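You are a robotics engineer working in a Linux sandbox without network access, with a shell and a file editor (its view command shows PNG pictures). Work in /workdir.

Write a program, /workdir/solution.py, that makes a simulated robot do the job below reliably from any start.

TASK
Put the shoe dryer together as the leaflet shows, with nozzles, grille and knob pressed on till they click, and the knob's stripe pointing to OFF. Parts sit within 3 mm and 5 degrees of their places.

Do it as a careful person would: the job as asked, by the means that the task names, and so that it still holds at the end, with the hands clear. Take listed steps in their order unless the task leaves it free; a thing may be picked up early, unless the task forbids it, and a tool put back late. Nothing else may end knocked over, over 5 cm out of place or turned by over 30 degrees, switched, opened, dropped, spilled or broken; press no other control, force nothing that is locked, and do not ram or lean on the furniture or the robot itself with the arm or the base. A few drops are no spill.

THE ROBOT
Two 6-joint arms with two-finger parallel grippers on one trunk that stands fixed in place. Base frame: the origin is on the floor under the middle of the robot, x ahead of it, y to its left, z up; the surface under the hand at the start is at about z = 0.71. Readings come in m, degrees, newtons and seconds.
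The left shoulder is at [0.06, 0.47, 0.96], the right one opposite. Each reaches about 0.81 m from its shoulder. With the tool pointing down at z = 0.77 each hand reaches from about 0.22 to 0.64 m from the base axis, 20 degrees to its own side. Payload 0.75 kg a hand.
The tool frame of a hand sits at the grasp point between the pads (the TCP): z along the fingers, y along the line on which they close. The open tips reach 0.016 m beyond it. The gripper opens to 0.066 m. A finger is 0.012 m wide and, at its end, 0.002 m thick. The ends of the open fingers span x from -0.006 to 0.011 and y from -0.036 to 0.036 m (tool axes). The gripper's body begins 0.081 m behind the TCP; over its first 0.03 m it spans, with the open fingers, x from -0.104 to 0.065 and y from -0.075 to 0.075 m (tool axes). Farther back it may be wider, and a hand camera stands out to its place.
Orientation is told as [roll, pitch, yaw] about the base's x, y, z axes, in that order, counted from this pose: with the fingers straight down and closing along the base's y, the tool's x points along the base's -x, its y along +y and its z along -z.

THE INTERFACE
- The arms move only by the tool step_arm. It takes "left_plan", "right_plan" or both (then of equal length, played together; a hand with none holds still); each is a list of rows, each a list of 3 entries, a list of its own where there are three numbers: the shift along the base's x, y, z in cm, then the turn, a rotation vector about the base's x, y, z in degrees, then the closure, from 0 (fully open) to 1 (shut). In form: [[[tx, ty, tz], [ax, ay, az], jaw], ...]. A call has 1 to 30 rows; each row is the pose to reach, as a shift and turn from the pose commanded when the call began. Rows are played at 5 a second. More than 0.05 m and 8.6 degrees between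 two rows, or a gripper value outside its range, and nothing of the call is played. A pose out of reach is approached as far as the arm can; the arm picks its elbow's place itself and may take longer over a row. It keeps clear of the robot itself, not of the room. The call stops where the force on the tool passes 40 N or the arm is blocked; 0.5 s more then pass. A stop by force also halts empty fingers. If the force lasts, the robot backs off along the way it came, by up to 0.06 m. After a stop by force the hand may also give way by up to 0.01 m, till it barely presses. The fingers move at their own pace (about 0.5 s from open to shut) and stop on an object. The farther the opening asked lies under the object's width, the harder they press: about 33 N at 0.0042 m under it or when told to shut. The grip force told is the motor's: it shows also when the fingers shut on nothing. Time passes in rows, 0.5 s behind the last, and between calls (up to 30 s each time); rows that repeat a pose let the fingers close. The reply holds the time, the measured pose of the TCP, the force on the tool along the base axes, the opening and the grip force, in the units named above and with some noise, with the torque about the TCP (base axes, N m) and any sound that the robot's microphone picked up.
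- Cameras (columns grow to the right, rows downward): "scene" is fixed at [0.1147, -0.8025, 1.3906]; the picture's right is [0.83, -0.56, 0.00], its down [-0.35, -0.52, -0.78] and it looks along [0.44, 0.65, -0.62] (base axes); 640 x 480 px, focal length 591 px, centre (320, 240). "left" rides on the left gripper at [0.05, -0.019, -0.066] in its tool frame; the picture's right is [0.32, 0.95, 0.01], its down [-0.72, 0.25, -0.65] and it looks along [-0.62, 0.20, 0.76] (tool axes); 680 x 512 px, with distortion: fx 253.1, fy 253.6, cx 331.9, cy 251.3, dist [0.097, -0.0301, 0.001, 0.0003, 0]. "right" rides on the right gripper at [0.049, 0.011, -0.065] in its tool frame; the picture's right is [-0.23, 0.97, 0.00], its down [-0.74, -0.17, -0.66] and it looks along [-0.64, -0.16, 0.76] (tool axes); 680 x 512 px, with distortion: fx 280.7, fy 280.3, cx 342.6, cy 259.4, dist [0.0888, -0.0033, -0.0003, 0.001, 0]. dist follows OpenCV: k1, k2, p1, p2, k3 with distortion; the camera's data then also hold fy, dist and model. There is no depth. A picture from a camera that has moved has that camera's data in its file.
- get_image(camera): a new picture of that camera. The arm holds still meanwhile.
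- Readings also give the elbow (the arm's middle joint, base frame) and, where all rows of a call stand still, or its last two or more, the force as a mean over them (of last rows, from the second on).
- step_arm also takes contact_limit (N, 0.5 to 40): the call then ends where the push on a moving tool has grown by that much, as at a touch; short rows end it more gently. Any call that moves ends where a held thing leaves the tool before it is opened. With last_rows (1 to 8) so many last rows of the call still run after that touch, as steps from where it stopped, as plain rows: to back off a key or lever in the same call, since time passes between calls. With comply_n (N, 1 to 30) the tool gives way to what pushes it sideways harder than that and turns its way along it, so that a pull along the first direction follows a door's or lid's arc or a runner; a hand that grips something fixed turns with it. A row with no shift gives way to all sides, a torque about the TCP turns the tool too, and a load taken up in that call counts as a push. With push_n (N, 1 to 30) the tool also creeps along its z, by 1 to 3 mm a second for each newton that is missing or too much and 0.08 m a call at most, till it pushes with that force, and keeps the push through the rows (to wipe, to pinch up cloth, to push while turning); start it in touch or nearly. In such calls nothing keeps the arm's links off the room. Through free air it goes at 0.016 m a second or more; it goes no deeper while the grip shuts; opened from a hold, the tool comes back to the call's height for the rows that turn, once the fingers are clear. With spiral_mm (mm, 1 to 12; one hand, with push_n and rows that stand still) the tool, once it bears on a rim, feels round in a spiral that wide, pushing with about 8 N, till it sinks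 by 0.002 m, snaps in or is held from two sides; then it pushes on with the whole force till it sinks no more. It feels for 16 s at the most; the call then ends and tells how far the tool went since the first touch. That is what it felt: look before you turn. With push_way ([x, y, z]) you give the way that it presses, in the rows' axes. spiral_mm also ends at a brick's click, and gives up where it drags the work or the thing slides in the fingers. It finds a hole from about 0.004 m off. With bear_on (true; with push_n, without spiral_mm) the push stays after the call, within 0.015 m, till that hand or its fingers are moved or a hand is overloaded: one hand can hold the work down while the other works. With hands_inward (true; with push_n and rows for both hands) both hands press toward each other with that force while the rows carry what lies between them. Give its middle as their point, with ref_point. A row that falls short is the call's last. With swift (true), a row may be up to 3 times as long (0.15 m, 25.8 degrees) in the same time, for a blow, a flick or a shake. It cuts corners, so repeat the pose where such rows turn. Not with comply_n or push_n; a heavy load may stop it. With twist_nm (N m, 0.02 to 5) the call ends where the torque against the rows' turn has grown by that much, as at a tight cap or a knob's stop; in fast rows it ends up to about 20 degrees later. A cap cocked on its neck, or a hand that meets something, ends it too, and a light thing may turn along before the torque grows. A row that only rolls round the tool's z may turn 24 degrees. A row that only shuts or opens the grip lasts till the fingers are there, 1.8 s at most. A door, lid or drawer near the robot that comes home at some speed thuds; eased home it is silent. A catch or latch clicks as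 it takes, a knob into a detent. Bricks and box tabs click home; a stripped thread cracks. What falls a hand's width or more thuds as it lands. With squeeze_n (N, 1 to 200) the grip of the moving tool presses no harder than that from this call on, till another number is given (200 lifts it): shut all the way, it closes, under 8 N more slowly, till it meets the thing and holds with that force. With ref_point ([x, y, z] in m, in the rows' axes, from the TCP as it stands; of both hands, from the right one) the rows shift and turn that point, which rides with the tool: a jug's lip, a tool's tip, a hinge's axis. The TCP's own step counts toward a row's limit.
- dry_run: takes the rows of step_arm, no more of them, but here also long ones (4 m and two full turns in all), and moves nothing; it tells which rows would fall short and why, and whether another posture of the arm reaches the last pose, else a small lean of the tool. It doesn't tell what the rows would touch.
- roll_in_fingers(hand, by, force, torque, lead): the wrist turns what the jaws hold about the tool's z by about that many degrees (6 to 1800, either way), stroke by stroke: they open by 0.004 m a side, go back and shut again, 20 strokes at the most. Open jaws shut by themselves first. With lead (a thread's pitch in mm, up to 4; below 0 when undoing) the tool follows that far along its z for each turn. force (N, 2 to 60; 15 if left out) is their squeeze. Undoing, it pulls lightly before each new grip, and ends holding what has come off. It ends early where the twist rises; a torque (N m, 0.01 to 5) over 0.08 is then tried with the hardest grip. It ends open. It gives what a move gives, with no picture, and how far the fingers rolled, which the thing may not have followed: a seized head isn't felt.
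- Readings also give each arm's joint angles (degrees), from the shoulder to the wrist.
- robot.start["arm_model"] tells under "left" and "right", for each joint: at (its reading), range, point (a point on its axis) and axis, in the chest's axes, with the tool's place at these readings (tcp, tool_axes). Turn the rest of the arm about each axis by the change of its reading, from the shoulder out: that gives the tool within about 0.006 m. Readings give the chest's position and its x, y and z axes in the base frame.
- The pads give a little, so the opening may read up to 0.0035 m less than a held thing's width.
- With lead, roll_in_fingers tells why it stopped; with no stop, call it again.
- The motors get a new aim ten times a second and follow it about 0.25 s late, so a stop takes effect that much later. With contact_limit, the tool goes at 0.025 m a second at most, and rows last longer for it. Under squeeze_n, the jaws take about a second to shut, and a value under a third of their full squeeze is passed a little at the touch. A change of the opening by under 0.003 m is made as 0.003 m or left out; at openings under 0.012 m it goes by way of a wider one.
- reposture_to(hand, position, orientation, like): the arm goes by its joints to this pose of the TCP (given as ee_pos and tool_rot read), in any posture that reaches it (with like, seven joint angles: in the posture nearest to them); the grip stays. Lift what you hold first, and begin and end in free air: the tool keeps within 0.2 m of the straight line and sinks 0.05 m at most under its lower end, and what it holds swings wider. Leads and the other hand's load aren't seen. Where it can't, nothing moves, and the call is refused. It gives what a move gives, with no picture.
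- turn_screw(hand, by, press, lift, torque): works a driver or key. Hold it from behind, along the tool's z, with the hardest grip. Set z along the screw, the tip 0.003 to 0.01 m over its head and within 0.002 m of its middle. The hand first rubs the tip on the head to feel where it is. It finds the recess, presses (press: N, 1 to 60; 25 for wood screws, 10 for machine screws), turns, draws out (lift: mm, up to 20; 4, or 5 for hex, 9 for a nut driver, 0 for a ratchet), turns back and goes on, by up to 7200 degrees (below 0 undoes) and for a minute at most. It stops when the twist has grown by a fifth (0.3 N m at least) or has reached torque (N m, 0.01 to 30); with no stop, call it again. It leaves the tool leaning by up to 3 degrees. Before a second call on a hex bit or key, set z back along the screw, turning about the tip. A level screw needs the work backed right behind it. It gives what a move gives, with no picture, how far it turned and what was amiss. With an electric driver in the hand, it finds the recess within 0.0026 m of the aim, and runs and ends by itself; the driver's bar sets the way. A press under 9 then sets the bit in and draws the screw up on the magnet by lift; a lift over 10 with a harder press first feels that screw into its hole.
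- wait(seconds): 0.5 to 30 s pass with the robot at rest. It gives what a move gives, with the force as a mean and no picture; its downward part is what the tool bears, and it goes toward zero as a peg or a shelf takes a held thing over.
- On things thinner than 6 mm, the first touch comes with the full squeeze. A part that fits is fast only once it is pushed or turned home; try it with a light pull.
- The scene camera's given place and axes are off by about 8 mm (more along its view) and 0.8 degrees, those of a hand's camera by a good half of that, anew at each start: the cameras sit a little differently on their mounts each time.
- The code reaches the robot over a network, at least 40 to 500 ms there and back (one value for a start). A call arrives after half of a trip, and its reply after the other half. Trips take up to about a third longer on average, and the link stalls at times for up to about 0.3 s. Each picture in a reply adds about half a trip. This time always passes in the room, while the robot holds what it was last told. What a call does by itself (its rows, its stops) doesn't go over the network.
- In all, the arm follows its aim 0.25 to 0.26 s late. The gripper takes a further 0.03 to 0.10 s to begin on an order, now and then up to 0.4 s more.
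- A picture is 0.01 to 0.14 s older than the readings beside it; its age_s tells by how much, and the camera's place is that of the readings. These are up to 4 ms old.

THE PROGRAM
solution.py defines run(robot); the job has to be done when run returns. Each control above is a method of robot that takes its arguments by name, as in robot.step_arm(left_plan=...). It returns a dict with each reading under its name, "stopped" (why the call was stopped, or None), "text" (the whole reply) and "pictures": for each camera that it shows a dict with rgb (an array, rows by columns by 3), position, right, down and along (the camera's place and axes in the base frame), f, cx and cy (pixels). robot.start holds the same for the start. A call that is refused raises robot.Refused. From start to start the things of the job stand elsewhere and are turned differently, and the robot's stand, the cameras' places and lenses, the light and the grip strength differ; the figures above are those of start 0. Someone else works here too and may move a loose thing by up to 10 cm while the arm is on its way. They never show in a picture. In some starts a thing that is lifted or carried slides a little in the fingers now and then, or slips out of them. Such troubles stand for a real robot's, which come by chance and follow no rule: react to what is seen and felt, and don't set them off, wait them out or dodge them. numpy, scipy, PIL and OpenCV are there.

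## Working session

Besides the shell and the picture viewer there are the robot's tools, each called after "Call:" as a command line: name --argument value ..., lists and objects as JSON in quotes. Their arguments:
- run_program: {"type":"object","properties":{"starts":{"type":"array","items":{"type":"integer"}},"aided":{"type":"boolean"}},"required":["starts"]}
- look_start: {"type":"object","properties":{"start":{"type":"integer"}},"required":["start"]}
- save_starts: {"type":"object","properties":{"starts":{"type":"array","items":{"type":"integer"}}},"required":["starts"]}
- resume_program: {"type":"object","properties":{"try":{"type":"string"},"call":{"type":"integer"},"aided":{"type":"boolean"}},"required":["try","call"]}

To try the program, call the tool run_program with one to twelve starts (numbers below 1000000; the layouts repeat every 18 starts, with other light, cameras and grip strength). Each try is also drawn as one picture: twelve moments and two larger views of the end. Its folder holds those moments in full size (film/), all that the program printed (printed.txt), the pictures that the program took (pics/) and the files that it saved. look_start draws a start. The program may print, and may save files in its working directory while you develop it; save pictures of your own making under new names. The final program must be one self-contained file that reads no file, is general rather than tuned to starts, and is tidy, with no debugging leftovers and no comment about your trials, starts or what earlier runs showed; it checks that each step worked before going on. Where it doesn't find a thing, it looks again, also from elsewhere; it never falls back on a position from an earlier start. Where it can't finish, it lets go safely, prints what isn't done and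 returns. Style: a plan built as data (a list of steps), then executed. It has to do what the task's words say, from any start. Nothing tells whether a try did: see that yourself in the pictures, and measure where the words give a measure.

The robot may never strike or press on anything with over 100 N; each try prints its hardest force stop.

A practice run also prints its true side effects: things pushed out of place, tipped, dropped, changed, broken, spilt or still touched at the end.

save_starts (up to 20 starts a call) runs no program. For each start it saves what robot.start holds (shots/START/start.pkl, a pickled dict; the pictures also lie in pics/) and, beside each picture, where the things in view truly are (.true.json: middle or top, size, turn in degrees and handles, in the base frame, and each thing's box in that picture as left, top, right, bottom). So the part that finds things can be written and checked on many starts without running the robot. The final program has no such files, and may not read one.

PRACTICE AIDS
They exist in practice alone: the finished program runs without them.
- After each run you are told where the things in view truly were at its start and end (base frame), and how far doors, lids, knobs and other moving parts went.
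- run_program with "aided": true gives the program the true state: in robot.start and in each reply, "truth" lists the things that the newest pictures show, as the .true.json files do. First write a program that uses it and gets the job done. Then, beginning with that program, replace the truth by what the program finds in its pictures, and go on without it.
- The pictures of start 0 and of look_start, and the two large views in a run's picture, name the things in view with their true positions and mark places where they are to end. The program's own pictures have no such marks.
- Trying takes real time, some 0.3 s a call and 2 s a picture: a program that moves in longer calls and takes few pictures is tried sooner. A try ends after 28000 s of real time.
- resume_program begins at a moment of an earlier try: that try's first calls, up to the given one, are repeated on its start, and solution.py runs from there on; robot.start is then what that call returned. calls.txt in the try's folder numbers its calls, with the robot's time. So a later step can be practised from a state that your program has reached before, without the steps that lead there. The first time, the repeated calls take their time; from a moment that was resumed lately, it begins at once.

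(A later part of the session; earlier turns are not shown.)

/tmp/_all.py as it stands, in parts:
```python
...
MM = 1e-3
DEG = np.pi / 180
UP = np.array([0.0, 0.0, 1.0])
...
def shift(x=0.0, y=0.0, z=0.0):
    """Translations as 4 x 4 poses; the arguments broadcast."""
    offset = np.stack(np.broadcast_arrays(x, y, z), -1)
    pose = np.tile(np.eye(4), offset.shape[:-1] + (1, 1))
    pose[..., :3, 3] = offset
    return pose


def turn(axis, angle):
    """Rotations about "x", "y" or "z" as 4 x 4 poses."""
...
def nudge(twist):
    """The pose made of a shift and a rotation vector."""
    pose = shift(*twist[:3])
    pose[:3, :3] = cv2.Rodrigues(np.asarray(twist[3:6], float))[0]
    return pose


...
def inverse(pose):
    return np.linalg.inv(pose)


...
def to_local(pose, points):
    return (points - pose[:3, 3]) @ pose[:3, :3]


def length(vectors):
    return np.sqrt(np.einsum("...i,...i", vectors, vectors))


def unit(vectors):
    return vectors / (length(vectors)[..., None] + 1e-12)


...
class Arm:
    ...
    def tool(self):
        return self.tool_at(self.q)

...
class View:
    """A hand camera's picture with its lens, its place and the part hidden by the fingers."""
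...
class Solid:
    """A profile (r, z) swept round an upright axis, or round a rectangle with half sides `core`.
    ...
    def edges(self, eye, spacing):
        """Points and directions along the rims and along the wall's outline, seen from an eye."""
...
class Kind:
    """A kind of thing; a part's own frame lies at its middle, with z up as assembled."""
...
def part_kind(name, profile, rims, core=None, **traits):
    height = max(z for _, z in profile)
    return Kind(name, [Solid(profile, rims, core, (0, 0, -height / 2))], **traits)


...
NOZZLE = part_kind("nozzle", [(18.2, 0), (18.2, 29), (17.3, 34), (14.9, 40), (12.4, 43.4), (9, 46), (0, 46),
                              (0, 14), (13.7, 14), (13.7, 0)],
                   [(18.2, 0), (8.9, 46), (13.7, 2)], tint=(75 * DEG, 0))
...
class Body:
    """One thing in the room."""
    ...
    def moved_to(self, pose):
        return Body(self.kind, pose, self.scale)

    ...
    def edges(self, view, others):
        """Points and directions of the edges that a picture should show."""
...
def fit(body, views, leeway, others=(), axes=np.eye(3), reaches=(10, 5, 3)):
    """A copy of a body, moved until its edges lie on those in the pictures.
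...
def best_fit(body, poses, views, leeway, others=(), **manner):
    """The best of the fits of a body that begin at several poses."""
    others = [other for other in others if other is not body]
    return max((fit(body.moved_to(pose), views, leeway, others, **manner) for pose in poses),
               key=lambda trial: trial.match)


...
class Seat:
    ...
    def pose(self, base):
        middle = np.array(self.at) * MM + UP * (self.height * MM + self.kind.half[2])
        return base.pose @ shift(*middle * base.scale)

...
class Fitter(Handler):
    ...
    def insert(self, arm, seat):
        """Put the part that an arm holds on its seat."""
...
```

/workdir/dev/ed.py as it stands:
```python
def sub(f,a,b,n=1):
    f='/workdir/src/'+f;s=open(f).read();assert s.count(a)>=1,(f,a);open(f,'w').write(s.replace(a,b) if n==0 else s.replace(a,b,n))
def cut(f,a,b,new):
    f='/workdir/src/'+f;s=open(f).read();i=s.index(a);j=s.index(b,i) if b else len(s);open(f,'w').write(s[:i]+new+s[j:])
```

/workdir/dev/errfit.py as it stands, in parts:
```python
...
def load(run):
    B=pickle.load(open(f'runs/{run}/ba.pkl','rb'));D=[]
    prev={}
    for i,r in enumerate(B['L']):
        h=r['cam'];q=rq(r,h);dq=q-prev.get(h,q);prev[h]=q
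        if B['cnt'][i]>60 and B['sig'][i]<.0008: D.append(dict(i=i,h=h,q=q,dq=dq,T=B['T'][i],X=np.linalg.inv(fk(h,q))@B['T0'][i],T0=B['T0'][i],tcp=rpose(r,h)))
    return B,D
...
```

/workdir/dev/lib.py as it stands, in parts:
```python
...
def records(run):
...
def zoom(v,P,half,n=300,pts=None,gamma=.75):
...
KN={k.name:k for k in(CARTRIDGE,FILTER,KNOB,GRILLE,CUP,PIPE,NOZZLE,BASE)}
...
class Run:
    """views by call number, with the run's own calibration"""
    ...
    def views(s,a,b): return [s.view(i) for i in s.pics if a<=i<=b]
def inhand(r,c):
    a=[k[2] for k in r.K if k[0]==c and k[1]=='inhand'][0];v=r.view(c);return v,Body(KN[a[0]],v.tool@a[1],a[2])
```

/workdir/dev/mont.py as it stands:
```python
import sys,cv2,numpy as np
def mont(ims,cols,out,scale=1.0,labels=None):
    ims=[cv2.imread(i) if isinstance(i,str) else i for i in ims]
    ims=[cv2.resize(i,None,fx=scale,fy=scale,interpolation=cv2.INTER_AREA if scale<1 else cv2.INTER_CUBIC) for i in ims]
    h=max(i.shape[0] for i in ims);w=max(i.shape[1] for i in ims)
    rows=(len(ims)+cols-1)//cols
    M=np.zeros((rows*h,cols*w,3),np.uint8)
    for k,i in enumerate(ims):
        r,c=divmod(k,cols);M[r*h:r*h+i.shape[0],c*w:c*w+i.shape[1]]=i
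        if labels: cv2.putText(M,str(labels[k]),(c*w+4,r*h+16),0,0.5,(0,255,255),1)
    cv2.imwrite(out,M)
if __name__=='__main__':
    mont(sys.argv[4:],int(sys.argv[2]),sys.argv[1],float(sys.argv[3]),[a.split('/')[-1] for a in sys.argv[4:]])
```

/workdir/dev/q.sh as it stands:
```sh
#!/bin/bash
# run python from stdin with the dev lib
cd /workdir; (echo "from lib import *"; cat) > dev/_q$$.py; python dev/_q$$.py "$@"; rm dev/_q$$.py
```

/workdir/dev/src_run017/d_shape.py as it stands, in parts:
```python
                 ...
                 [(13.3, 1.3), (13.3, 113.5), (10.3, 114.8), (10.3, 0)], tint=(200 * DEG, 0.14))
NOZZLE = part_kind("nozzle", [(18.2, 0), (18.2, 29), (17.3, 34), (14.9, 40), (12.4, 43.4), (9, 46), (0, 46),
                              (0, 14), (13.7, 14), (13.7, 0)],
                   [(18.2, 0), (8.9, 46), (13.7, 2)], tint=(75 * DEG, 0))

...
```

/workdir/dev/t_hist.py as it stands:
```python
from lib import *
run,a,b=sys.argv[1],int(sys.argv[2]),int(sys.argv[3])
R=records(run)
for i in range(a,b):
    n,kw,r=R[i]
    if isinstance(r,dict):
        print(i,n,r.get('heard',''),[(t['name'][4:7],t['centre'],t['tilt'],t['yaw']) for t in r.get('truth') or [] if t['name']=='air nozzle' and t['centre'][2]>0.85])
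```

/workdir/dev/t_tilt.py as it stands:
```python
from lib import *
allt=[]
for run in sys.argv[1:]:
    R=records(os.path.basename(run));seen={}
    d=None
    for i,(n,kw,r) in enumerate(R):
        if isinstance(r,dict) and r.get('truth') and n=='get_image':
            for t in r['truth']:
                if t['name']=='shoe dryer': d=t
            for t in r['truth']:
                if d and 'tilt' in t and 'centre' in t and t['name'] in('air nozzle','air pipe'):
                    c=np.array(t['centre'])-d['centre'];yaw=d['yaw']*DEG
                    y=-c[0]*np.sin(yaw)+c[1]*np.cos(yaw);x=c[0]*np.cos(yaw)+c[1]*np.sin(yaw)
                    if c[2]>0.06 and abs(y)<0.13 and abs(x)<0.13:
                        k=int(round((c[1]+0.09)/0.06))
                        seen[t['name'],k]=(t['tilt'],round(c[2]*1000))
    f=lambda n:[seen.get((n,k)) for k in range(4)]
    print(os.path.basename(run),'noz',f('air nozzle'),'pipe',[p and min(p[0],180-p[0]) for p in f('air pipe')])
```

```bash
cd /workdir && cat > dev/t_click.py <<'E'
from lib import *
# true tilt of each clicked part: 3 calls before click, at click, after release, at end
for run in sys.argv[1:]:
    run=os.path.basename(run);R=records(run);out=[]
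    leans=[(int(l.split()[0]),l.split('====')[1].split()[0],float(l.split('lean')[1].split()[0])) for l in open(f'/workdir/runs/{run}/log.txt') if '====' in l]
    for i,(n,kw,r) in enumerate(R):
        if isinstance(r,dict) and 'snap' in str(r.get('heard','')):
            c,kind,lean=[l for l in leans if l[0]<i][-1]
            if kind!='nozzle': continue
            h='left' if 'left_plan' in kw else 'right';p=np.array(r[h+'_ee_pos'])
            def near(j,p,name='air nozzle',lim=.03):
                T=[t for t in (R[j][2].get('truth') or []) if t['name']==name and length((t['centre']-p)[:2])<lim and t['centre'][2]>0.8] if j<len(R) and isinstance(R[j][2],dict) else []
                return T[0] if T else None
            t=near(i,p)
            if not t: continue
            p=np.array(t['centre'])
            pic=max(j for j in range(i) if R[j][0]=='get_image')
            seq=[near(j,p) for j in (pic,i-2,i-1,i,i+1,i+2,i+4)]
            out.append('%3d:'%lean+''.join(str(t['tilt']) if t else '-' for t in seq))
    print(run,*out)
E
cd dev && python t_click.py ../runs/017_* ../runs/014_* ../runs/012_* ../runs/016_*
```

```text
017_start64  96:0000000  78:1110000  60:1111111  66:0111111
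017_start65  54:0000000  48:0000000  48:0111100  18:0000000
017_start66  78:0000100  60:0000000  54:0000000   6:1111100
017_start67  48:1110000  54:0000000  60:0000000  24:1111111
017_start68  90:5555555  54:0000011  60:2000000  24:0110000
017_start69  36:1000000  54:0110000  48:0000000
017_start70  84:3333333  66:1000000  66:0000000  24:0000011
017_start71  90:0111000  78:0000011  48:3332222  30:2222111
017_start72  90:0001100  60:1000000  66:0010000  42:0000000
017_start73  48:1000000  66:0110100  54:1111111  18:0000000
017_start74  48:1111111  48:1111111  60:0000000  36:0000011
017_start75  90:0000000  48:0000000  54:1110000  48:0111011
014_start101  54:0111011  48:0000000  48:0111011  18:1100000
014_start102  72:1111111  60:1111111  60:0000000   6:5111000
014_start103  78:0110000  60:2111111  60:0000000  24:1110000
014_start22  60:0010000  66:2222211  54:1010000  24:0110111
014_start25  84:0000000  42:1001111  48:1110000  24:1000000
014_start30  78:0110000  60:0000000  60:0110000   6:0111000
014_start36  60:1111111  90:1111100  66:0000000  42:1100000
014_start38  48:0001100  54:1111100  60:1110000  36:1110000
014_start40  60:1000000  72:2111100  54:0000000  24:1000000
014_start46  96:0110011  84:0100000
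014_start50  90:2333333  60:0010000  60:0000000  24:1111100
014_start53  90:0000000  78:1001100  48:0010000  30:2223244
012_start19  48:1111111  66:0010000  54:1111111  18:3222100
012_start21  78:1110011  54:0110000  54:0000000  24:1000000
012_start23  48:1110111  48:0000000  36:3221111  12:0000000
012_start24  84:0000000  90:1111111  60:1121000  30:0110000
012_start25  84:0000000  90:1000000  48:0100000
012_start26  48:1011100  48:1110100  54:4101111  18:0010000
012_start27  66:1100100  66:1111111  30:0000000   6:0110000
012_start29  54:1111100  48:1000100  48:1111111  18:0000000
012_start30  78:0010111  60:1000000  60:1111000
012_start31  78:0110000  72:3333333  60:1101111  24:0000000
012_start33  84:0100000  36:0000000  78:0110000  66:0110000
012_start34  84:3322233  72:0010000  66:0110000  24:0000000
016_start40
016_start46  90:0100011  78:1111000  66:1111111   6:0000000
016_start55
016_start56
016_start57  84:0000011  60:1000000  54:0000000  30:333545-
016_start59
016_start60
016_start61
016_start62
016_start63  66:1001100  60:0110000  48:0110000   6:1110000
```

```bash
cd /workdir && dev/q.sh <<'E'
ims=[]
for run,c in (('017_start68',509),('017_start68',517),('014_start50',534),('017_start75',None)):
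    r=Run(run)
    if c is None: c=[k[0] for k in r.K if k[1]=='inhand' and k[2][0]=='nozzle'][1]
    v,b=inhand(r,c)
    pts,_=b.edges(v,[])
    ims+=[zoom(v,b.centre,.04,380),zoom(v,b.centre,.04,380,pts)]
    ax=v.tool[:3,:3]
    print(run,c)
    for name,k in (('y',1),('z',2)):
        row=[]
        for a in np.arange(-10,11,2.5):
            P=shift(*b.centre)@nudge(np.r_[0,0,0,ax[:,k]*a*DEG])@shift(*-b.centre)@b.pose
            s=fit(b.moved_to(P),[v],[1.5,.5,1.5,.01,.01,.01,.5],[],ax,(5,3));row.append(s.match)
        print(name,np.array(row))
cv2.imwrite('/tmp/a.png',np.vstack([np.hstack(ims[0::2]),np.hstack(ims[1::2])]))
E
```

```text
017_start68 509
y [ 0.21  0.24  0.24  0.25  0.32  0.29  0.41  0.30  0.32]
z [ 0.18  0.21  0.25  0.25  0.32  0.29  0.23  0.24  0.18]
017_start68 517
y [ 0.21  0.20  0.22  0.24  0.32  0.29  0.39  0.27  0.24]
z [ 0.18  0.19  0.20  0.25  0.32  0.28  0.25  0.22  0.16]
014_start50 534
y [ 0.29  0.25  0.26  0.27  0.38  0.37  0.34  0.27  0.24]
z [ 0.22  0.23  0.30  0.28  0.38  0.30  0.28  0.26  0.20]
017_start75 522
y [ 0.32  0.36  0.45  0.54  0.63  0.60  0.55  0.49  0.45]
z [ 0.29  0.31  0.35  0.43  0.63  0.47  0.38  0.34  0.31]
```

View /tmp/a.png

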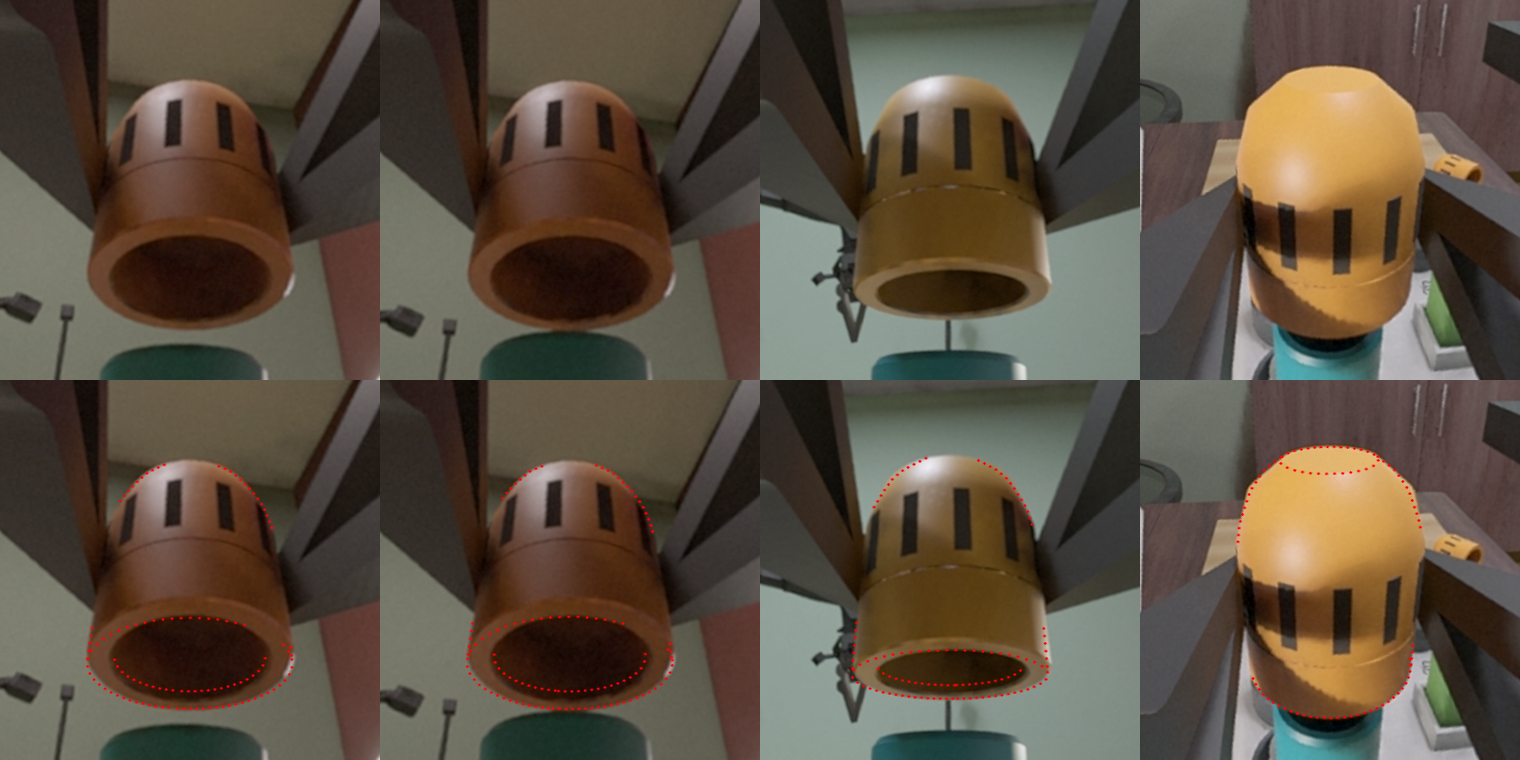

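```bash
cd /workdir && cat > dev/t_rings.py <<'E'
from lib import *
# ring evidence (r,z) on nozzles whose true tilt is 0, pose fitted with tilt fixed to upright
prof=[(18.2, 0), (18.2, 29), (17.3, 34), (14.9, 40), (12.4, 43.4), (9, 46), (0, 46),(0, 14), (13.7, 14), (13.7, 0)]
K=part_kind('nozzle',prof,[(18.2,0),(8.9,46),(13.8,0),(18.2,14)],tint=(75*DEG,0))
ims=[]
for run,c in (('017_start68',509),('014_start50',534),('017_start70',None),('017_start71',None),('017_start72',None),('017_start64',None),('017_start75',None),('014_start53',None)):
    r=Run(run)
    if c is None: c=[k[0] for k in r.K if k[1]=='inhand' and k[2][0]=='nozzle'][1]
    v,b=inhand(r,c);b.kind=K;ax=v.tool[:3,:3]
    Ps=[shift(*b.centre)@nudge(np.r_[0,0,0,ax[:,1]*a*DEG])@shift(*-b.centre)@b.pose for a in (-5,0,5)]
    s=best_fit(b,Ps,[v],[2,.5,2,1,4,1,.5],[],axes=ax,reaches=(5,3))
    t=[t for t in r.R[c][2]['truth'] if t['name']=='air nozzle'];t=min(t,key=lambda t:length(t['centre']-b.centre))
    print(run,c,'match %.2f tilt %.1f true %d'%(s.match,np.arccos(s.pose[2,2])/DEG,t['tilt']),s.scale/r.base.scale)
    ims.append(zoom(v,b.centre,.033,450,s.edges(v,[])[0][::2]))
cv2.imwrite('/tmp/a.png',np.vstack([np.hstack(ims[:4]),np.hstack(ims[4:])]))
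E
cd dev && python t_rings.py
```

```text
017_start68 509 match 0.43 tilt 7.2 true 7 0.9993801963226205
014_start50 534 match 0.47 tilt 1.9 true 2 0.999754415991178
017_start70 575 match 0.48 tilt 3.0 true 3 0.9993774913275303
017_start71 542 match 0.50 tilt 1.4 true 0 1.000650595814582
017_start72 525 match 0.50 tilt 1.1 true 0 1.0002222540806798
017_start64 541 match 0.55 tilt 2.6 true 0 0.9998608721864369
017_start75 522 match 0.57 tilt 3.7 true 0 1.000668056952696
014_start53 523 match 0.58 tilt 2.7 true 0 1.000160803279953
```

View /tmp/a.png

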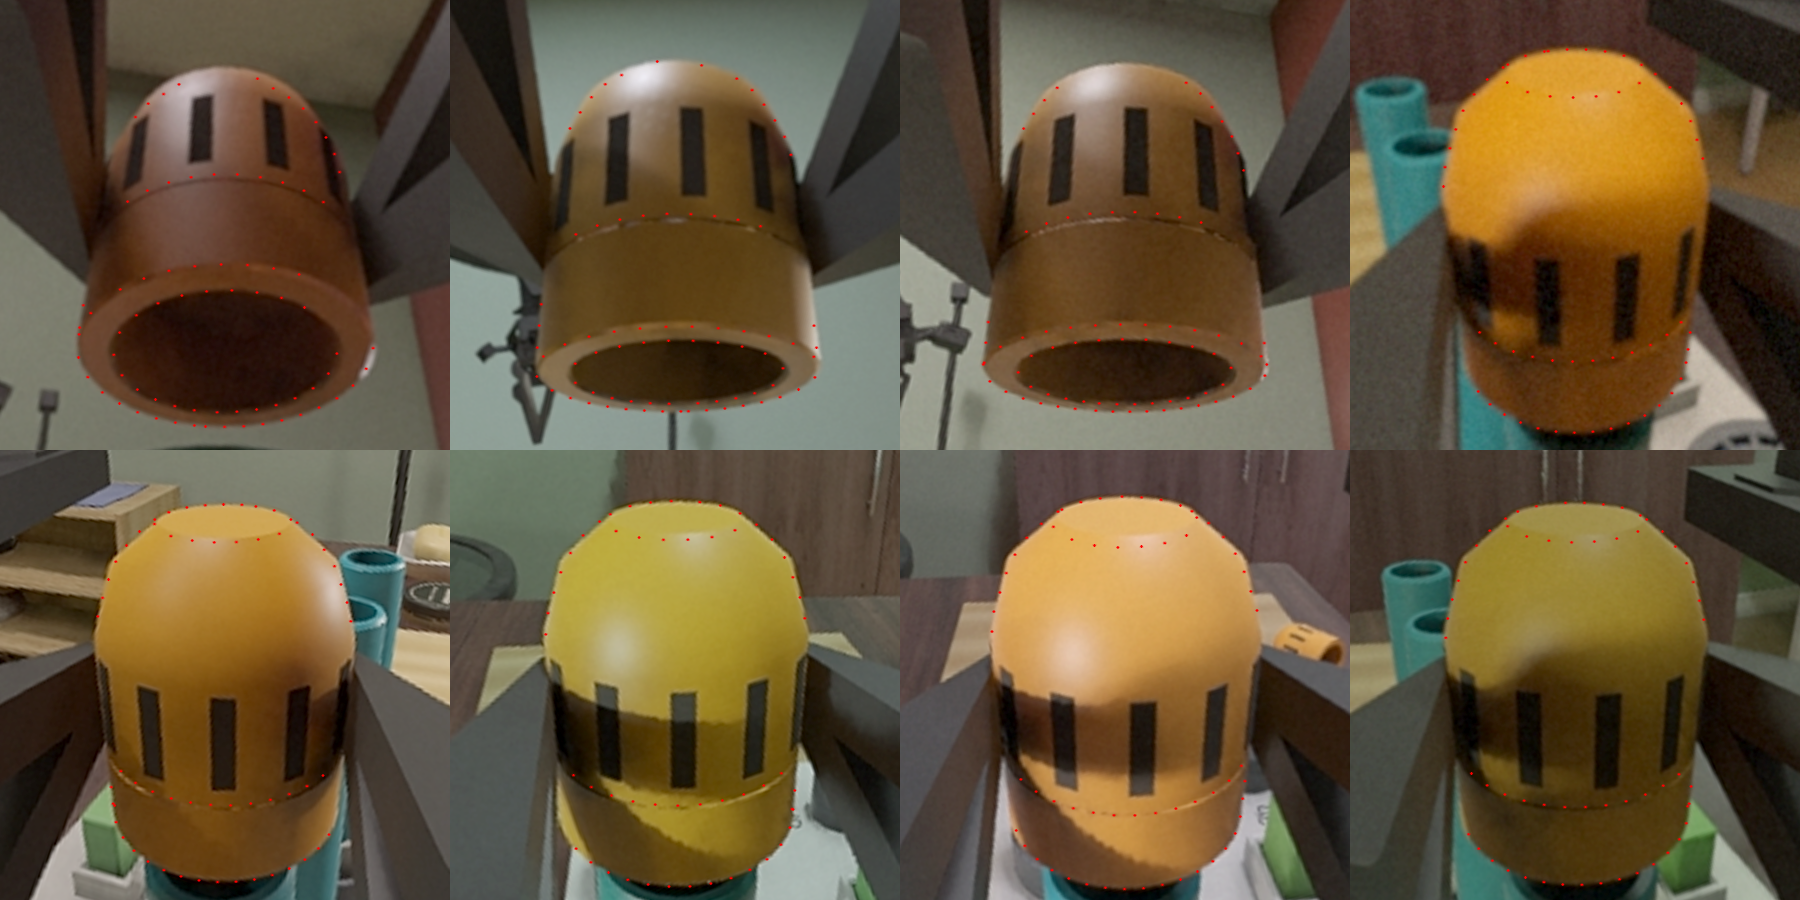

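```bash
cd /workdir && sed -n 1,95p src/c_view.py; ls -la runs/inhand.pkl; cat dev/t_hover.py | head -40
```

```text
# ---------------------------------------------------------------- pictures

# Cross-sections of a finger: z, its x range, and its y range outward from the pad.
FINGER = np.array([[17, -2.4, 7.8, 0, 1.6], [-30, -21, 17.2, 5, 23], [-38, -24, 23, 4, 26],
                   [-60, -33, 28, 0, 32], [-100, -33, 22, 0, 42]]) * MM


def sample(image, pixels):
    """Interpolated image values at pixels of any array shape; zero outside the image."""
    flat = pixels.reshape(-1, 2).astype("f4")
    grid = np.vstack([flat, np.zeros((1024 - len(flat) % 1024, 2), "f4")]).reshape(-1, 1024, 2)
    values = cv2.remap(image, grid, None, cv2.INTER_LINEAR).reshape((-1,) + image.shape[2:])
    return values[:len(flat)].reshape(pixels.shape[:-1] + image.shape[2:])


class View:
    """A hand camera's picture with its lens, its place and the part hidden by the fingers."""

    def __init__(self, arm, picture):
        self.arm, self.q, self.width, self.rgb = arm, arm.q, arm.width, picture["rgb"]
        self.focal = np.array([picture["f"], picture.get("fy", picture["f"])])
        self.centre = np.array([picture["cx"], picture["cy"]]) - 0.5
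        self.distortion = np.array(picture.get("dist", np.zeros(5)), float)
        told = shift(*picture["position"])
        axes = np.array([picture["right"], picture["down"], picture["along"]])
        told[:3, :3] = Rotation.from_matrix(axes.T).as_matrix()
        self.bracket = inverse(arm.tool_at(self.q, as_read=True)) @ told
        self.locate()

    def locate(self):
        """Place the picture by its arm's present calibration."""
        self.tool = self.arm.tool_at(self.q)
        self.pose = self.tool @ self.bracket @ self.arm.mount
        self.eye = self.pose[:3, 3]
        hidden = np.zeros(self.rgb.shape[:2], "u1")
        for side, pair in itertools.product((-1, 1), zip(FINGER, FINGER[1:])):
            corners = np.array([[x, side * (self.width / 2 + y), row[0]]
                                for row in np.linspace(*pair, 8) for x in row[1:3] for y in row[3:]])
            local = to_local(self.pose, to_world(self.tool, corners))
            local[:, 2] = np.maximum(local[:, 2], 3 * MM)
            cv2.fillConvexPoly(hidden, cv2.convexHull(self.pixels(local).astype("i4")), 1)
        hidden[[0, -1]] = hidden[:, [0, -1]] = 1
        self.clear = 1 - cv2.dilate(hidden, np.ones((11, 11), "u1"))

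    def pixels(self, local):
        x, y = (local[..., k] / np.maximum(local[..., 2], 1e-5) for k in (0, 1))
        k1, k2, p1, p2, k3 = self.distortion
        r2 = np.minimum(x * x + y * y, 3.2)
        gain = 1 + r2 * (k1 + r2 * (k2 + r2 * k3)) + 2 * np.clip(p1 * y + p2 * x, -0.1, 0.1)
        return np.stack([x * gain + p2 * r2, y * gain + p1 * r2], -1) * self.focal + self.centre

    def project(self, points):
        return self.pixels(to_local(self.pose, points))

    def rays(self, pixels):
        """Unit directions of pixels in the camera's axes."""
        lens = np.array([[self.focal[0], 0, self.centre[0]], [0, self.focal[1], self.centre[1]], [0, 0, 1]])
        flat = cv2.undistortPointsIter(np.asarray(pixels, float).reshape(-1, 1, 2), lens,
                                       self.distortion, None, None, (3, 50, 1e-7))[:, 0]
        return unit(np.c_[flat, np.ones(len(flat))])

    def shows(self, pixels):
        return sample(self.clear, pixels) > 0

    def from_above(self, ground):
        """The picture laid on a level grid, and how well each cell is seen (0 to 1)."""
        coarse, size = ground[2::5, 2::5], ground.shape[1::-1]
        source = cv2.resize(self.project(coarse).astype("f4"), size)
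        sight = self.eye - coarse
        worth = np.clip((0.6 - length(sight)) / 0.3, 0, 1) * np.clip(3 * unit(sight)[..., 2] - 0.9, 0, 1)
        clear = cv2.remap(self.clear, source, None, cv2.INTER_NEAREST)
        return cv2.remap(self.rgb, source, None, cv2.INTER_CUBIC), cv2.resize(worth.astype("f4"), size) * clear

    def likeness(self, colours, tint):
        """How much colours of this picture look like a tint: its hue and least saturation."""
        hue, saturation = hue_and_saturation(colours / self.arm.white)
        if tint is None:
            return np.clip(2 - 2 * saturation / self.arm.wood, 0, 1)
        least = tint[1] or 1.45 * self.arm.wood
        return (np.clip(0.5 + 2 * (saturation / least - 1), 0, 1)
                * np.clip(3.2 - np.abs(wrapped(hue - tint[0])) / (10 * DEG), 0, 1))


def hue_and_saturation(colours):
    red, green, blue = np.moveaxis(np.log(colours + 10), -1, 0)
    u, v = (red - green) / 2 ** 0.5, (red + green - 2 * blue) / 6 ** 0.5
    return np.arctan2(v, u), np.hypot(u, v)


def balance_colours(arm, views):
    """Learn the colour cast of an arm's camera, and how saturated wood looks to it."""
    colours = np.vstack([cv2.resize(view.rgb, None, fx=1 / 8, fy=1 / 8, interpolation=cv2.INTER_AREA)
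                         .reshape(-1, 3) for view in views if view.arm is arm]).astype("f4")
    bright = colours[(colours.min(1) > 0.6 * np.percentile(colours.min(1), 99)) & (colours.max(1) < 250)]
    bright /= bright.mean(1, keepdims=True)
-rw-r--r-- 1 agent agent 628698072 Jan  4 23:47 runs/inhand.pkl
from lib import *
NM={'cartridge':'scent cartridge','filter':'air filter','grille':'filter grille','drip cup':'drip cup','pipe':'air pipe','nozzle':'air nozzle'}
seats=[s for st in make_plan() for s in st.seats];ALL=[]
for run in sys.argv[1:]:
    run=os.path.basename(run);R=records(run);K=kept(run);arms={h:Arm(FakeRobot(R[0][2]),h) for h in('left','right')}
    E,Bs=[k for k in K if k[1]=='room'][-1][2][:2]
    for a,e in zip(arms.values(),E): a.correct(e)
    base=Body(BASE,Bs[0][1],Bs[0][2]);L=open(f'runs/{run}/log.txt').read().split('\n');last=None;grp=[]
    for l in L:
        w=l.split()
        if len(w)<2: continue
        if w[1]=='====': grp.append([l,[]])
        if w[1]=='inhand': last=int(w[0])
        if w[1]=='dip': grp[-1][1].append(last)
    IH={k[0]:k[2] for k in K if k[1]=='inhand'}
    for l,cs in grp:
        rows=[]
        for c in cs:
            a=IH[c]
            if a[0] not in NM: continue
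            arm=arms[R[c][1]['camera']];arm.read(R[c-1][2]);P=arm.tool@a[1]
            T=[t for t in R[c][2]['truth'] if t['name']==NM[a[0]]];D=[t for t in R[c][2]['truth'] if t['name']=='shoe dryer']
            if not T or not D: continue
            t=min(T,key=lambda t:length(t['centre']-P[:3,3]));s=min([s for s in seats if s.kind.name==a[0]],key=lambda s:length(s.pose(base)[:2,3]-P[:2,3]))
            est=P[:2,3]-s.pose(base)[:2,3]
            ts=np.array(D[0]['centre'][:2])+(s.pose(base)[:2,3]-base.centre[:2])
            later=[u['centre'] for j in range(cs[-1]+12,len(R)) if R[j][0]=='get_image' for u in R[j][2]['truth'] if u['name']==(NM[a[0]] if s.at not in SOCKETS else 'air pipe') and length(u['centre'][:2]-ts)<.005]
            if later: ts=np.median(later,0)[:2]
            rows.append((est*1e3,(t['centre'][:2]-ts)*1e3,t['tilt']))
        if rows:
            ALL.append((a[0],len(cs),length(rows[0][0]-rows[0][1]),min(rows[0][2],180-rows[0][2])))
            if len(cs)>3:
                print(run,l)
                for x in rows[:4]: print('     est',x[0],'true',x[1],'err',x[1]-x[0],'tilt',x[2])
for k in NM:
    A=np.array([x[1:] for x in ALL if x[0]==k]);print(k,len(A),'err',np.percentile(A[:,1],[50,90,100]),'tilt',np.percentile(A[:,2],[50,90,100]),'pecks',np.bincount(A[:,0].astype(int))[1:])
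```

```bash
cd /workdir && rm -f runs/inhand.pkl && cat > dev/mk_noz.py <<'E'
from lib import *
import types
# all in-hand nozzle pictures with truth -> /tmp/noz.pkl
out=[]
for run in sorted(glob.glob('/workdir/runs/017_*')+glob.glob('/workdir/runs/014_*')+glob.glob('/workdir/runs/012_*')):
    run=os.path.basename(run)
    try: r=Run(run)
    except Exception as e: print(run,e);continue
    closed=[int(l.split()[0]) for l in open(f'/workdir/runs/{run}/log.txt') if ' closed ' in l]
    for c,tag,a in r.K:
        if tag=='inhand' and a[0]=='nozzle':
            v,b=inhand(r,c)
            T=[t for t in r.R[c][2]['truth'] if t['name']=='air nozzle']
            if not T: continue
            t=min(T,key=lambda t:length(t['centre']-b.centre))
            d=dict(v.__dict__);d['arm']=types.SimpleNamespace(white=v.arm.white,wood=v.arm.wood)
            out.append(dict(run=run,c=c,grip=max(x for x in closed if x<c),v=d,pose=b.pose,scale=b.scale,base_scale=r.base.scale,tilt=t['tilt'],centre=t['centre'],prior=a[3] if len(a)>3 else None))
pickle.dump(out,open('/tmp/noz.pkl','wb'));print(len(out))
E
cd dev && time python mk_noz.py; free -g
```

```text
415
               total        used        free      shared  buff/cache   available
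Mem:               3           0           1           0           1           3
Swap:              0           0           0
real	0m30.618s
user	0m26.824s
sys	0m2.987s
```

```bash
cd /workdir && cat > dev/t_prof.py <<'E'
from lib import *
D=pickle.load(open('/tmp/noz.pkl','rb'))
for d in D:
    v=View.__new__(View);v.__dict__.update(d['v']);d['v']=v
def kind(p):
    R,z1,r2,z2,r3,H,zs,rb,zb,z0=p
    k=Kind('nozzle',[Solid([(R,0),(R,z1),(r2,z2),(r3,H),(0,H),(0,14),(13.7,14),(13.7,0)],[(R,z0),(r3,H),(rb,zb),(R,zs)],None,(0,0,-23))],tint=(75*DEG,0))
    return k
S=[d for d in D if d['tilt']==0 and d['centre'][2]>0.88][::3]
low=[d for d in D if to_local(d['pose'],d['v'].eye)[2]<-0.03][::3]
print(len(S),len(low))
def score(p):
    K=kind(p);tot=[]
    for d in S:
        b=Body(K,shift(*d['pose'][:3,3]),d['base_scale'])
        tot.append(fit(b,[d['v']],[1.5,1.5,1.5,.3,.3,.01,.01],reaches=(5,3)).match)
    for d in low:
        b=Body(K,d.get('p2',d['pose']),d['base_scale']);s=fit(b,[d['v']],[1.5,1.5,1.5,2,2,2,.01],reaches=(5,3));tot.append(s.match)
    return np.mean(tot)
p=np.array([18.2,30,15,40.3,8.6,46,13.7,13.8,0,0.]);K=kind(p)
for d in low:
    b=Body(K,d['pose'],d['base_scale']);ax=d['v'].tool[:3,:3]
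    Ps=[shift(*b.centre)@nudge(np.r_[0,0,0,ax[:,1]*a*DEG])@shift(*-b.centre)@b.pose for a in (-5,0,5)]
    d['p2']=best_fit(b,Ps,[d['v']],[2,.5,2,1,4,1,.01],[],axes=ax,reaches=(5,3)).pose
t=time.time();best=score(p);print(best,time.time()-t,flush=True)
for step in (0.8,0.4,0.2):
    for k in range(1,len(p)):
        for s in (step,-step):
            moved=False
            while True:
                q=p.copy();q[k]+=s;m=score(q)
                if m<=best: break
                p,best,moved=q,m,True
            if moved: break
    print(step,best,p,flush=True)
E
cd dev && time python t_prof.py
```

```text
49 8
0.5272963090310246 0.2656536102294922
0.8 0.5580952645771203 [ 18.20  31.60  15.00  40.30   8.60  46.00  12.90  14.60   0.00   0.00]
0.4 0.5810354255012234 [ 18.20  31.60  15.40  40.30   8.60  46.00  13.30  14.60   0.00   0.00]
0.2 0.585553687409233 [ 18.20  30.60  15.40  40.10   8.60  46.00  13.30  14.60   0.00   0.00]
real	0m17.959s
user	0m17.803s
sys	0m0.344s
```

```bash
cd /workdir/dev && sed -i 's/\[::3\]//g; s/^p=np.array(\[18.2,30,15,40.3,8.6,46,13.7,13.8,0,0.\])/p=np.array([18.2,30.6,15.4,40.1,8.6,46,13.3,14.6,0,0.])/; s/for step in (0.8,0.4,0.2)/for step in (0.4,0.2,0.2,0.1,0.1)/; s/for k in range(1,len(p))/for k in range(len(p))/' t_prof.py && cat >> t_prof.py <<'E'
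H=[d for d in D if d['centre'][2]>0.88]
for name,K in (('old',NOZZLE),('new',kind(p))):
    E=[];M=[]
    for d in H:
        b=Body(K,d['pose'],d['base_scale']);ax=d['v'].tool[:3,:3]
        Ps=[shift(*b.centre)@nudge(np.r_[0,0,0,ax[:,1]*a*DEG])@shift(*-b.centre)@b.pose for a in (-5,0,5)]
        s=best_fit(b,Ps,[d['v']],[2,.5,2,2,4,2,.5],[],axes=ax,reaches=(5,3))
        E.append(abs(np.arccos(s.pose[2,2])/DEG-d['tilt']));M.append(s.match)
    print(name,len(E),np.percentile(E,[50,90,97,100]),np.percentile(M,[0,10,50]))
E=[abs(np.arccos(d['pose'][2,2])/DEG-d['tilt']) for d in H];print('as run',np.percentile(E,[50,90,97,100]))
E
time python t_prof.py
```

```text
147 24
0.581944183079485 0.7978878021240234
0.4 0.581944183079485 [ 18.20  30.60  15.40  40.10   8.60  46.00  13.30  14.60   0.00   0.00]
0.2 0.5821098318542106 [ 18.20  30.80  15.40  40.30   8.60  46.00  13.30  14.60   0.00   0.00]
0.2 0.5821098318542106 [ 18.20  30.80  15.40  40.30   8.60  46.00  13.30  14.60   0.00   0.00]
0.1 0.583506259748677 [ 18.20  30.90  15.40  40.20   8.70  46.00  13.30  14.60   0.00   0.10]
0.1 0.584369702830407 [ 18.20  30.90  15.40  40.20   8.70  46.00  13.40  14.60   0.00   0.10]
old 261 [ 0.55  1.02  1.71  3.22] [ 0.25  0.42  0.58]
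new 261 [ 0.38  0.82  1.08  2.14] [ 0.26  0.48  0.61]
as run [ 0.40  1.84  3.96  6.15]
real	1m48.281s
user	1m48.102s
sys	0m0.356s
```

```bash
cd /workdir && python - <<'E'
import sys;sys.path.insert(0,'dev')
from ed import *
sub('src/d_shape.py','''NOZZLE = part_kind("nozzle", [(18.2, 0), (18.2, 29), (17.3, 34), (14.9, 40), (12.4, 43.4), (9, 46), (0, 46),
                              (0, 14), (13.7, 14), (13.7, 0)],
                   [(18.2, 0), (8.9, 46), (13.7, 2)], tint=(75 * DEG, 0))''','''NOZZLE = part_kind("nozzle",
                   [(18.2, 0), (18.2, 30.9), (15.4, 40.2), (8.7, 46), (0, 46), (0, 14), (13.7, 14), (14.6, 0)],
                   [(18.2, 0.1), (18.2, 13.4), (8.7, 46), (14.6, 0)], tint=(75 * DEG, 0))''')
E
cat > dev/mk_inhand.py <<'E'
from lib import *
import types
NM={'cartridge':'scent cartridge','filter':'air filter','grille':'filter grille','drip cup':'drip cup','pipe':'air pipe','nozzle':'air nozzle','knob':'timer knob'}
# all in-hand pictures with truth -> /tmp/ih_<kind>.pkl (pictures by file name)
out={k:[] for k in NM}
for run in sorted(glob.glob('/workdir/runs/017_*')+glob.glob('/workdir/runs/014_*')):
    run=os.path.basename(run);r=Run(run)
    closed=[int(l.split()[0]) for l in open(f'/workdir/runs/{run}/log.txt') if ' closed ' in l];rows=[]
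    for c,tag,a in r.K:
        if tag=='inhand':
            v,b=inhand(r,c)
            T=[t for t in r.R[c][2]['truth'] if t['name']==NM[a[0]]]
            if not T: continue
            t=min(T,key=lambda t:length(t['centre']-b.centre))
            d=dict(v.__dict__);d['arm']=types.SimpleNamespace(white=v.arm.white,wood=v.arm.wood);d['rgb']=r.R[c][2]['file'];d['clear']=cv2.imencode('.png',d['clear'])[1]
            rows.append(dict(run=run,c=c,kind=a[0],grip=max(x for x in closed if x<c),v=d,pose=b.pose,scale=b.scale,tilt=t['tilt'],centre=np.array(t['centre']),prior=a[3]))
    A=np.array([np.r_[x['centre'],1] for x in rows]);B=np.array([x['pose'][:3,3] for x in rows]);w=np.ones(len(A))
    for _ in range(5):
        M=np.linalg.lstsq(A*w[:,None],B*w[:,None],rcond=None)[0];w=1/np.maximum(1,length(A@M-B)*1e3)
    for x,p in zip(rows,A@M): x['true']=p;out[x['kind']].append(x)
pickle.dump(out,open('/tmp/ih.pkl','wb'));print({k:len(v) for k,v in out.items()})
E
cat > dev/t_chain.py <<'E'
from lib import *
D=pickle.load(open('/tmp/ih.pkl','rb'))
def view(d):
    v=View.__new__(View);v.__dict__.update(d['v']);v.rgb=np.ascontiguousarray(cv2.imread(v.rgb)[...,::-1]);v.clear=cv2.imdecode(v.clear,0);return v
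def base(part,views,axes):
    level = unit(np.cross(axes[:, 1], UP));others=[]
    still = fit(part, views, [0.4, 0.2, 0.4, 0.5, 0.8, 0.5, 1], others, axes, (5, 3))
    sunk = best_fit(part, shift(z=np.linspace(0, -10, 5) * MM) @ part.pose, views, [1, 0.3, 2, 2, 3, 2, 0.5],
                    others, axes=np.c_[level, axes[:, 1], np.cross(level, axes[:, 1])], reaches=(5, 3))
    slid = fit(part, views, [4, 0.5, 4, 4, 8, 4, 0.5], others, axes, (18, 10, 5, 3))
    return still,sunk,slid
def A(part,views,axes):
    t=base(part,views,axes);return t[np.argmax([1.15*t[0].match,t[1].match,.9*t[2].match])]
def B(part,views,axes):
    t=base(part,views,axes);return t[np.argmax([1.05*t[0].match,t[1].match,.9*t[2].match])]
def C(part,views,axes,w=1.15):
    t=base(part,views,axes);tip=views[0].tool@shift(z=12*MM)
    t+=(best_fit(part,tip@turn('y',np.array([-6,-3,3,6])*DEG)@inverse(tip)@part.pose,views,[1,0.3,1,1,3,1,.5],[],axes=axes,reaches=(5,3)),)
    return t[np.argmax([w*t[0].match,t[1].match,.9*t[2].match,t[3].match])]
def C2(part,views,axes): return C(part,views,axes,1.05)
for kind in sys.argv[1:] or D:
    V=[view(d) for d in D[kind]]
    for name,f in (('run',None),('A',A),('B',B),('C',C),('C2',C2)):
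        E=[];P=[];key=None
        for d,v in zip(D[kind],V):
            if (d['run'],d['grip'])!=key: key,held=(d['run'],d['grip']),d['prior']
            pose=f(Body(KN[kind],v.tool@held,d['scale']),[v],v.tool[:3,:3]).pose if f else d['pose']
            held=inverse(v.tool)@pose
            if d['c']>d['grip']+3:
                E.append(abs(np.arccos(min(1,abs(pose[2,2])))/DEG-min(d['tilt'],180-d['tilt'])));P.append(length(pose[:3,3]-d['true'])/MM)
        print('%-9s %-3s'%(kind,name),len(E),'tilt',np.percentile(E,[50,90,97,100]),'pos',np.percentile(P,[50,90,97,100]),flush=True)
E
cd dev && python mk_inhand.py && (python t_chain.py nozzle knob grille > /tmp/o1 & python t_chain.py pipe 'drip cup' filter cartridge > /tmp/o2; wait; cat /tmp/o1 /tmp/o2)
```

```text
{'cartridge': 52, 'filter': 50, 'grille': 53, 'drip cup': 263, 'pipe': 213, 'nozzle': 227, 'knob': 0}
nozzle    run 130 tilt [ 0.38  0.98  2.70  5.70] pos [ 0.65  1.17  1.65  3.07]
nozzle    A   130 tilt [ 0.38  0.98  2.70  5.70] pos [ 0.65  1.17  1.65  3.07]
nozzle    B   130 tilt [ 0.43  0.93  2.70  5.24] pos [ 0.65  1.27  1.67  2.79]
nozzle    C   130 tilt [ 0.38  0.88  1.63  5.70] pos [ 0.65  1.18  1.56  1.93]
nozzle    C2  130 tilt [ 0.44  0.96  3.20  5.23] pos [ 0.72  1.34  1.69  2.88]
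pipe      run 111 tilt [ 0.53  0.93  3.78  5.24] pos [ 0.75  1.25  1.87  2.11]
pipe      A   111 tilt [ 0.53  0.93  3.78  5.24] pos [ 0.75  1.25  1.87  2.11]
pipe      B   111 tilt [ 0.45  0.93  3.82  4.59] pos [ 0.67  1.21  1.65  2.82]
pipe      C   111 tilt [ 0.51  0.92  2.82  3.88] pos [ 0.71  1.41  1.79  1.98]
pipe      C2  111 tilt [ 0.40  0.89  3.80  3.87] pos [ 0.67  1.32  1.92  2.82]
drip cup  run 152 tilt [ 0.59  0.97  1.31  1.68] pos [ 0.60  1.00  1.19  1.79]
drip cup  A   152 tilt [ 0.59  0.97  1.31  1.68] pos [ 0.60  1.00  1.19  1.79]
drip cup  B   152 tilt [ 0.58  0.94  1.21  1.42] pos [ 0.60  0.99  1.21  1.79]
drip cup  C   152 tilt [ 0.58  0.97  1.31  1.68] pos [ 0.60  1.00  1.19  1.79]
drip cup  C2  152 tilt [ 0.59  0.97  1.28  1.56] pos [ 0.61  0.99  1.22  1.79]
filter    run 25 tilt [ 1.63  1.96  2.74  2.80] pos [ 0.68  1.08  1.26  1.37]
filter    A   25 tilt [ 1.63  1.96  2.74  2.80] pos [ 0.68  1.08  1.26  1.37]
filter    B   25 tilt [ 1.37  1.89  2.20  2.80] pos [ 0.60  0.92  1.26  1.37]
filter    C   25 tilt [ 1.56  1.92  2.74  2.80] pos [ 0.68  1.08  1.26  1.37]
filter    C2  25 tilt [ 1.44  1.87  2.19  2.80] pos [ 0.80  1.11  1.26  1.37]
cartridge run 27 tilt [ 0.60  1.28  1.76  1.78] pos [ 1.00  2.41  2.96  3.98]
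cartridge A   27 tilt [ 0.60  1.28  1.76  1.78] pos [ 1.00  2.41  2.96  3.98]
cartridge B   27 tilt [ 0.71  1.57  1.84  2.10] pos [ 1.36  2.92  3.48  3.92]
cartridge C   27 tilt [ 0.60  1.68  1.91  2.36] pos [ 1.02  2.17  2.57  2.67]
cartridge C2  27 tilt [ 0.71  1.86  2.19  2.51] pos [ 1.36  2.60  3.31  3.35]Traceback (most recent call last):
  File "<stdin>", line 3, in <module>
  File "/workdir/dev/ed.py", line 2, in sub
    f='/workdir/src/'+f;s=open(f).read();assert s.count(a)>=1,(f,a);open(f,'w').write(s.replace(a,b) if n==0 else s.replace(a,b,n))
                          ~~~~^^^
FileNotFoundError: [Errno 2] No such file or directory: '/workdir/src/src/d_shape.py'
Traceback (most recent call last):
  File "/workdir/dev/t_chain.py", line 31, in <module>
    print('%-9s %-3s'%(kind,name),len(E),'tilt',np.percentile(E,[50,90,97,100]),'pos',np.percentile(P,[50,90,97,100]),flush=True)
                                                ~~~~~~~~~~~~~^^^^^^^^^^^^^^^^^^
IndexError: index -1 is out of bounds for axis 0 with size 0
```

```bash
cd /workdir && python - <<'E'
import sys;sys.path.insert(0,'dev')
from ed import *
sub('d_shape.py','''NOZZLE = part_kind("nozzle", [(18.2, 0), (18.2, 29), (17.3, 34), (14.9, 40), (12.4, 43.4), (9, 46), (0, 46),
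                              (0, 14), (13.7, 14), (13.7, 0)],
                   [(18.2, 0), (8.9, 46), (13.7, 2)], tint=(75 * DEG, 0))''','''NOZZLE = part_kind("nozzle",
                   [(18.2, 0), (18.2, 30.9), (15.4, 40.2), (8.7, 46), (0, 46), (0, 14), (13.7, 14), (14.6, 0)],
                   [(18.2, 0.1), (18.2, 13.4), (8.7, 46), (14.6, 0)], tint=(75 * DEG, 0))''')
E
cd dev; sed -i "s/^            if d\['c'\]>d\['grip'\]+3:/            if name in os.environ.get('SHOW','') and abs(np.arccos(min(1,abs(pose[2,2])))\/DEG-min(d['tilt'],180-d['tilt']))>2: print('    ',d['run'],d['c'],d['c']-d['grip'],np.arccos(min(1,abs(pose[2,2])))\/DEG,d['tilt'])\n&/" t_chain.py; export SHOW=AC; (python t_chain.py nozzle grille > /tmp/o1 & python t_chain.py pipe > /tmp/o2; wait; cat /tmp/o1 /tmp/o2)
```

```text
nozzle    run 130 tilt [ 0.38  0.98  2.70  5.70] pos [ 0.65  1.17  1.65  3.07]
     017_start68 492 2 87.26274561767718 90
nozzle    A   130 tilt [ 0.39  0.74  0.81  1.28] pos [ 0.61  1.15  1.39  1.56]
nozzle    B   130 tilt [ 0.38  0.72  0.81  1.28] pos [ 0.64  1.19  1.59  2.25]
     017_start68 492 2 87.26274561767718 90
nozzle    C   130 tilt [ 0.39  0.72  0.81  1.22] pos [ 0.62  1.15  1.39  1.56]
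nozzle    C2  130 tilt [ 0.37  0.72  0.78  1.22] pos [ 0.64  1.17  1.59  2.25]
grille    run 29 tilt [ 0.33  0.76  2.04  5.53] pos [ 0.60  1.03  1.66  2.01]
     014_start103 204 14 1.4718848113955123 7
grille    A   29 tilt [ 0.33  0.76  2.04  5.53] pos [ 0.60  1.03  1.66  2.01]
grille    B   29 tilt [ 0.26  0.74  1.15  2.99] pos [ 0.60  1.03  1.47  1.53]
grille    C   29 tilt [ 0.33  0.69  0.89  1.37] pos [ 0.60  0.93  1.23  1.60]
grille    C2  29 tilt [ 0.26  0.70  0.76  0.79] pos [ 0.60  0.96  1.19  1.37]
pipe      run 111 tilt [ 0.53  0.93  3.78  5.24] pos [ 0.75  1.25  1.87  2.11]
     014_start101 384 2 5.606267089564525 0
     014_start101 388 6 0.7567108932719604 6
     014_start101 395 13 1.110973848394431 5
     014_start101 405 23 0.23094152191496364 4
     014_start101 411 29 0.36563367963534105 4
     014_start101 417 35 0.2897510112286784 4
     014_start101 427 45 0.13367281102722237 4
     014_start101 433 51 0.2099812127627994 4
     014_start101 440 58 0.14587375266969338 3
     014_start101 446 64 0.267038123870847 3
pipe      A   111 tilt [ 0.53  0.93  3.78  5.24] pos [ 0.75  1.25  1.87  2.11]
pipe      B   111 tilt [ 0.45  0.93  3.82  4.59] pos [ 0.67  1.21  1.65  2.82]
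     014_start101 384 2 5.606267089564525 0
     014_start101 417 35 0.22338000269700062 4
     014_start101 427 45 0.12465013444175642 4
     014_start101 433 51 0.19104611361952492 4
     014_start101 440 58 0.13149136461739258 3
     014_start101 446 64 0.27691795606484254 3
pipe      C   111 tilt [ 0.51  0.92  2.82  3.88] pos [ 0.71  1.41  1.79  1.98]
pipe      C2  111 tilt [ 0.40  0.89  3.80  3.87] pos [ 0.67  1.32  1.92  2.82]
```

```bash
cd /workdir; cat > dev/ih.py <<'E'
from lib import *
D=pickle.load(open('/tmp/ih.pkl','rb'))
def view(d):
    v=View.__new__(View);v.__dict__.update(d['v']);v.rgb=np.ascontiguousarray(cv2.imread(v.rgb)[...,::-1]);v.clear=cv2.imdecode(v.clear,0);return v
E
cd dev && python - <<'E'
from ih import *
ims=[]
sel=[d for d in D['pipe'] if d['run']=='014_start101' and d['c'] in(384,405)]+D['pipe'][1:40:20]+D['filter'][1:20:10]+D['cartridge'][1:20:10]+D['grille'][1:20:10]+D['drip cup'][1:20:10]
for d in sel:
    v=view(d);b=Body(KN[d['kind']],d['pose'],d['scale'])
    c=v.tool[:3,3]+v.tool[:3,2]*.015
    ims.append(zoom(v,c,.05 if d['kind']=='pipe' else .04,450,b.edges(v,[])[0][::2]))
cv2.imwrite('/tmp/a.png',np.vstack([np.hstack(ims[k:k+4]) for k in (0,4,8)]))
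E
```

```text
(no output)
```

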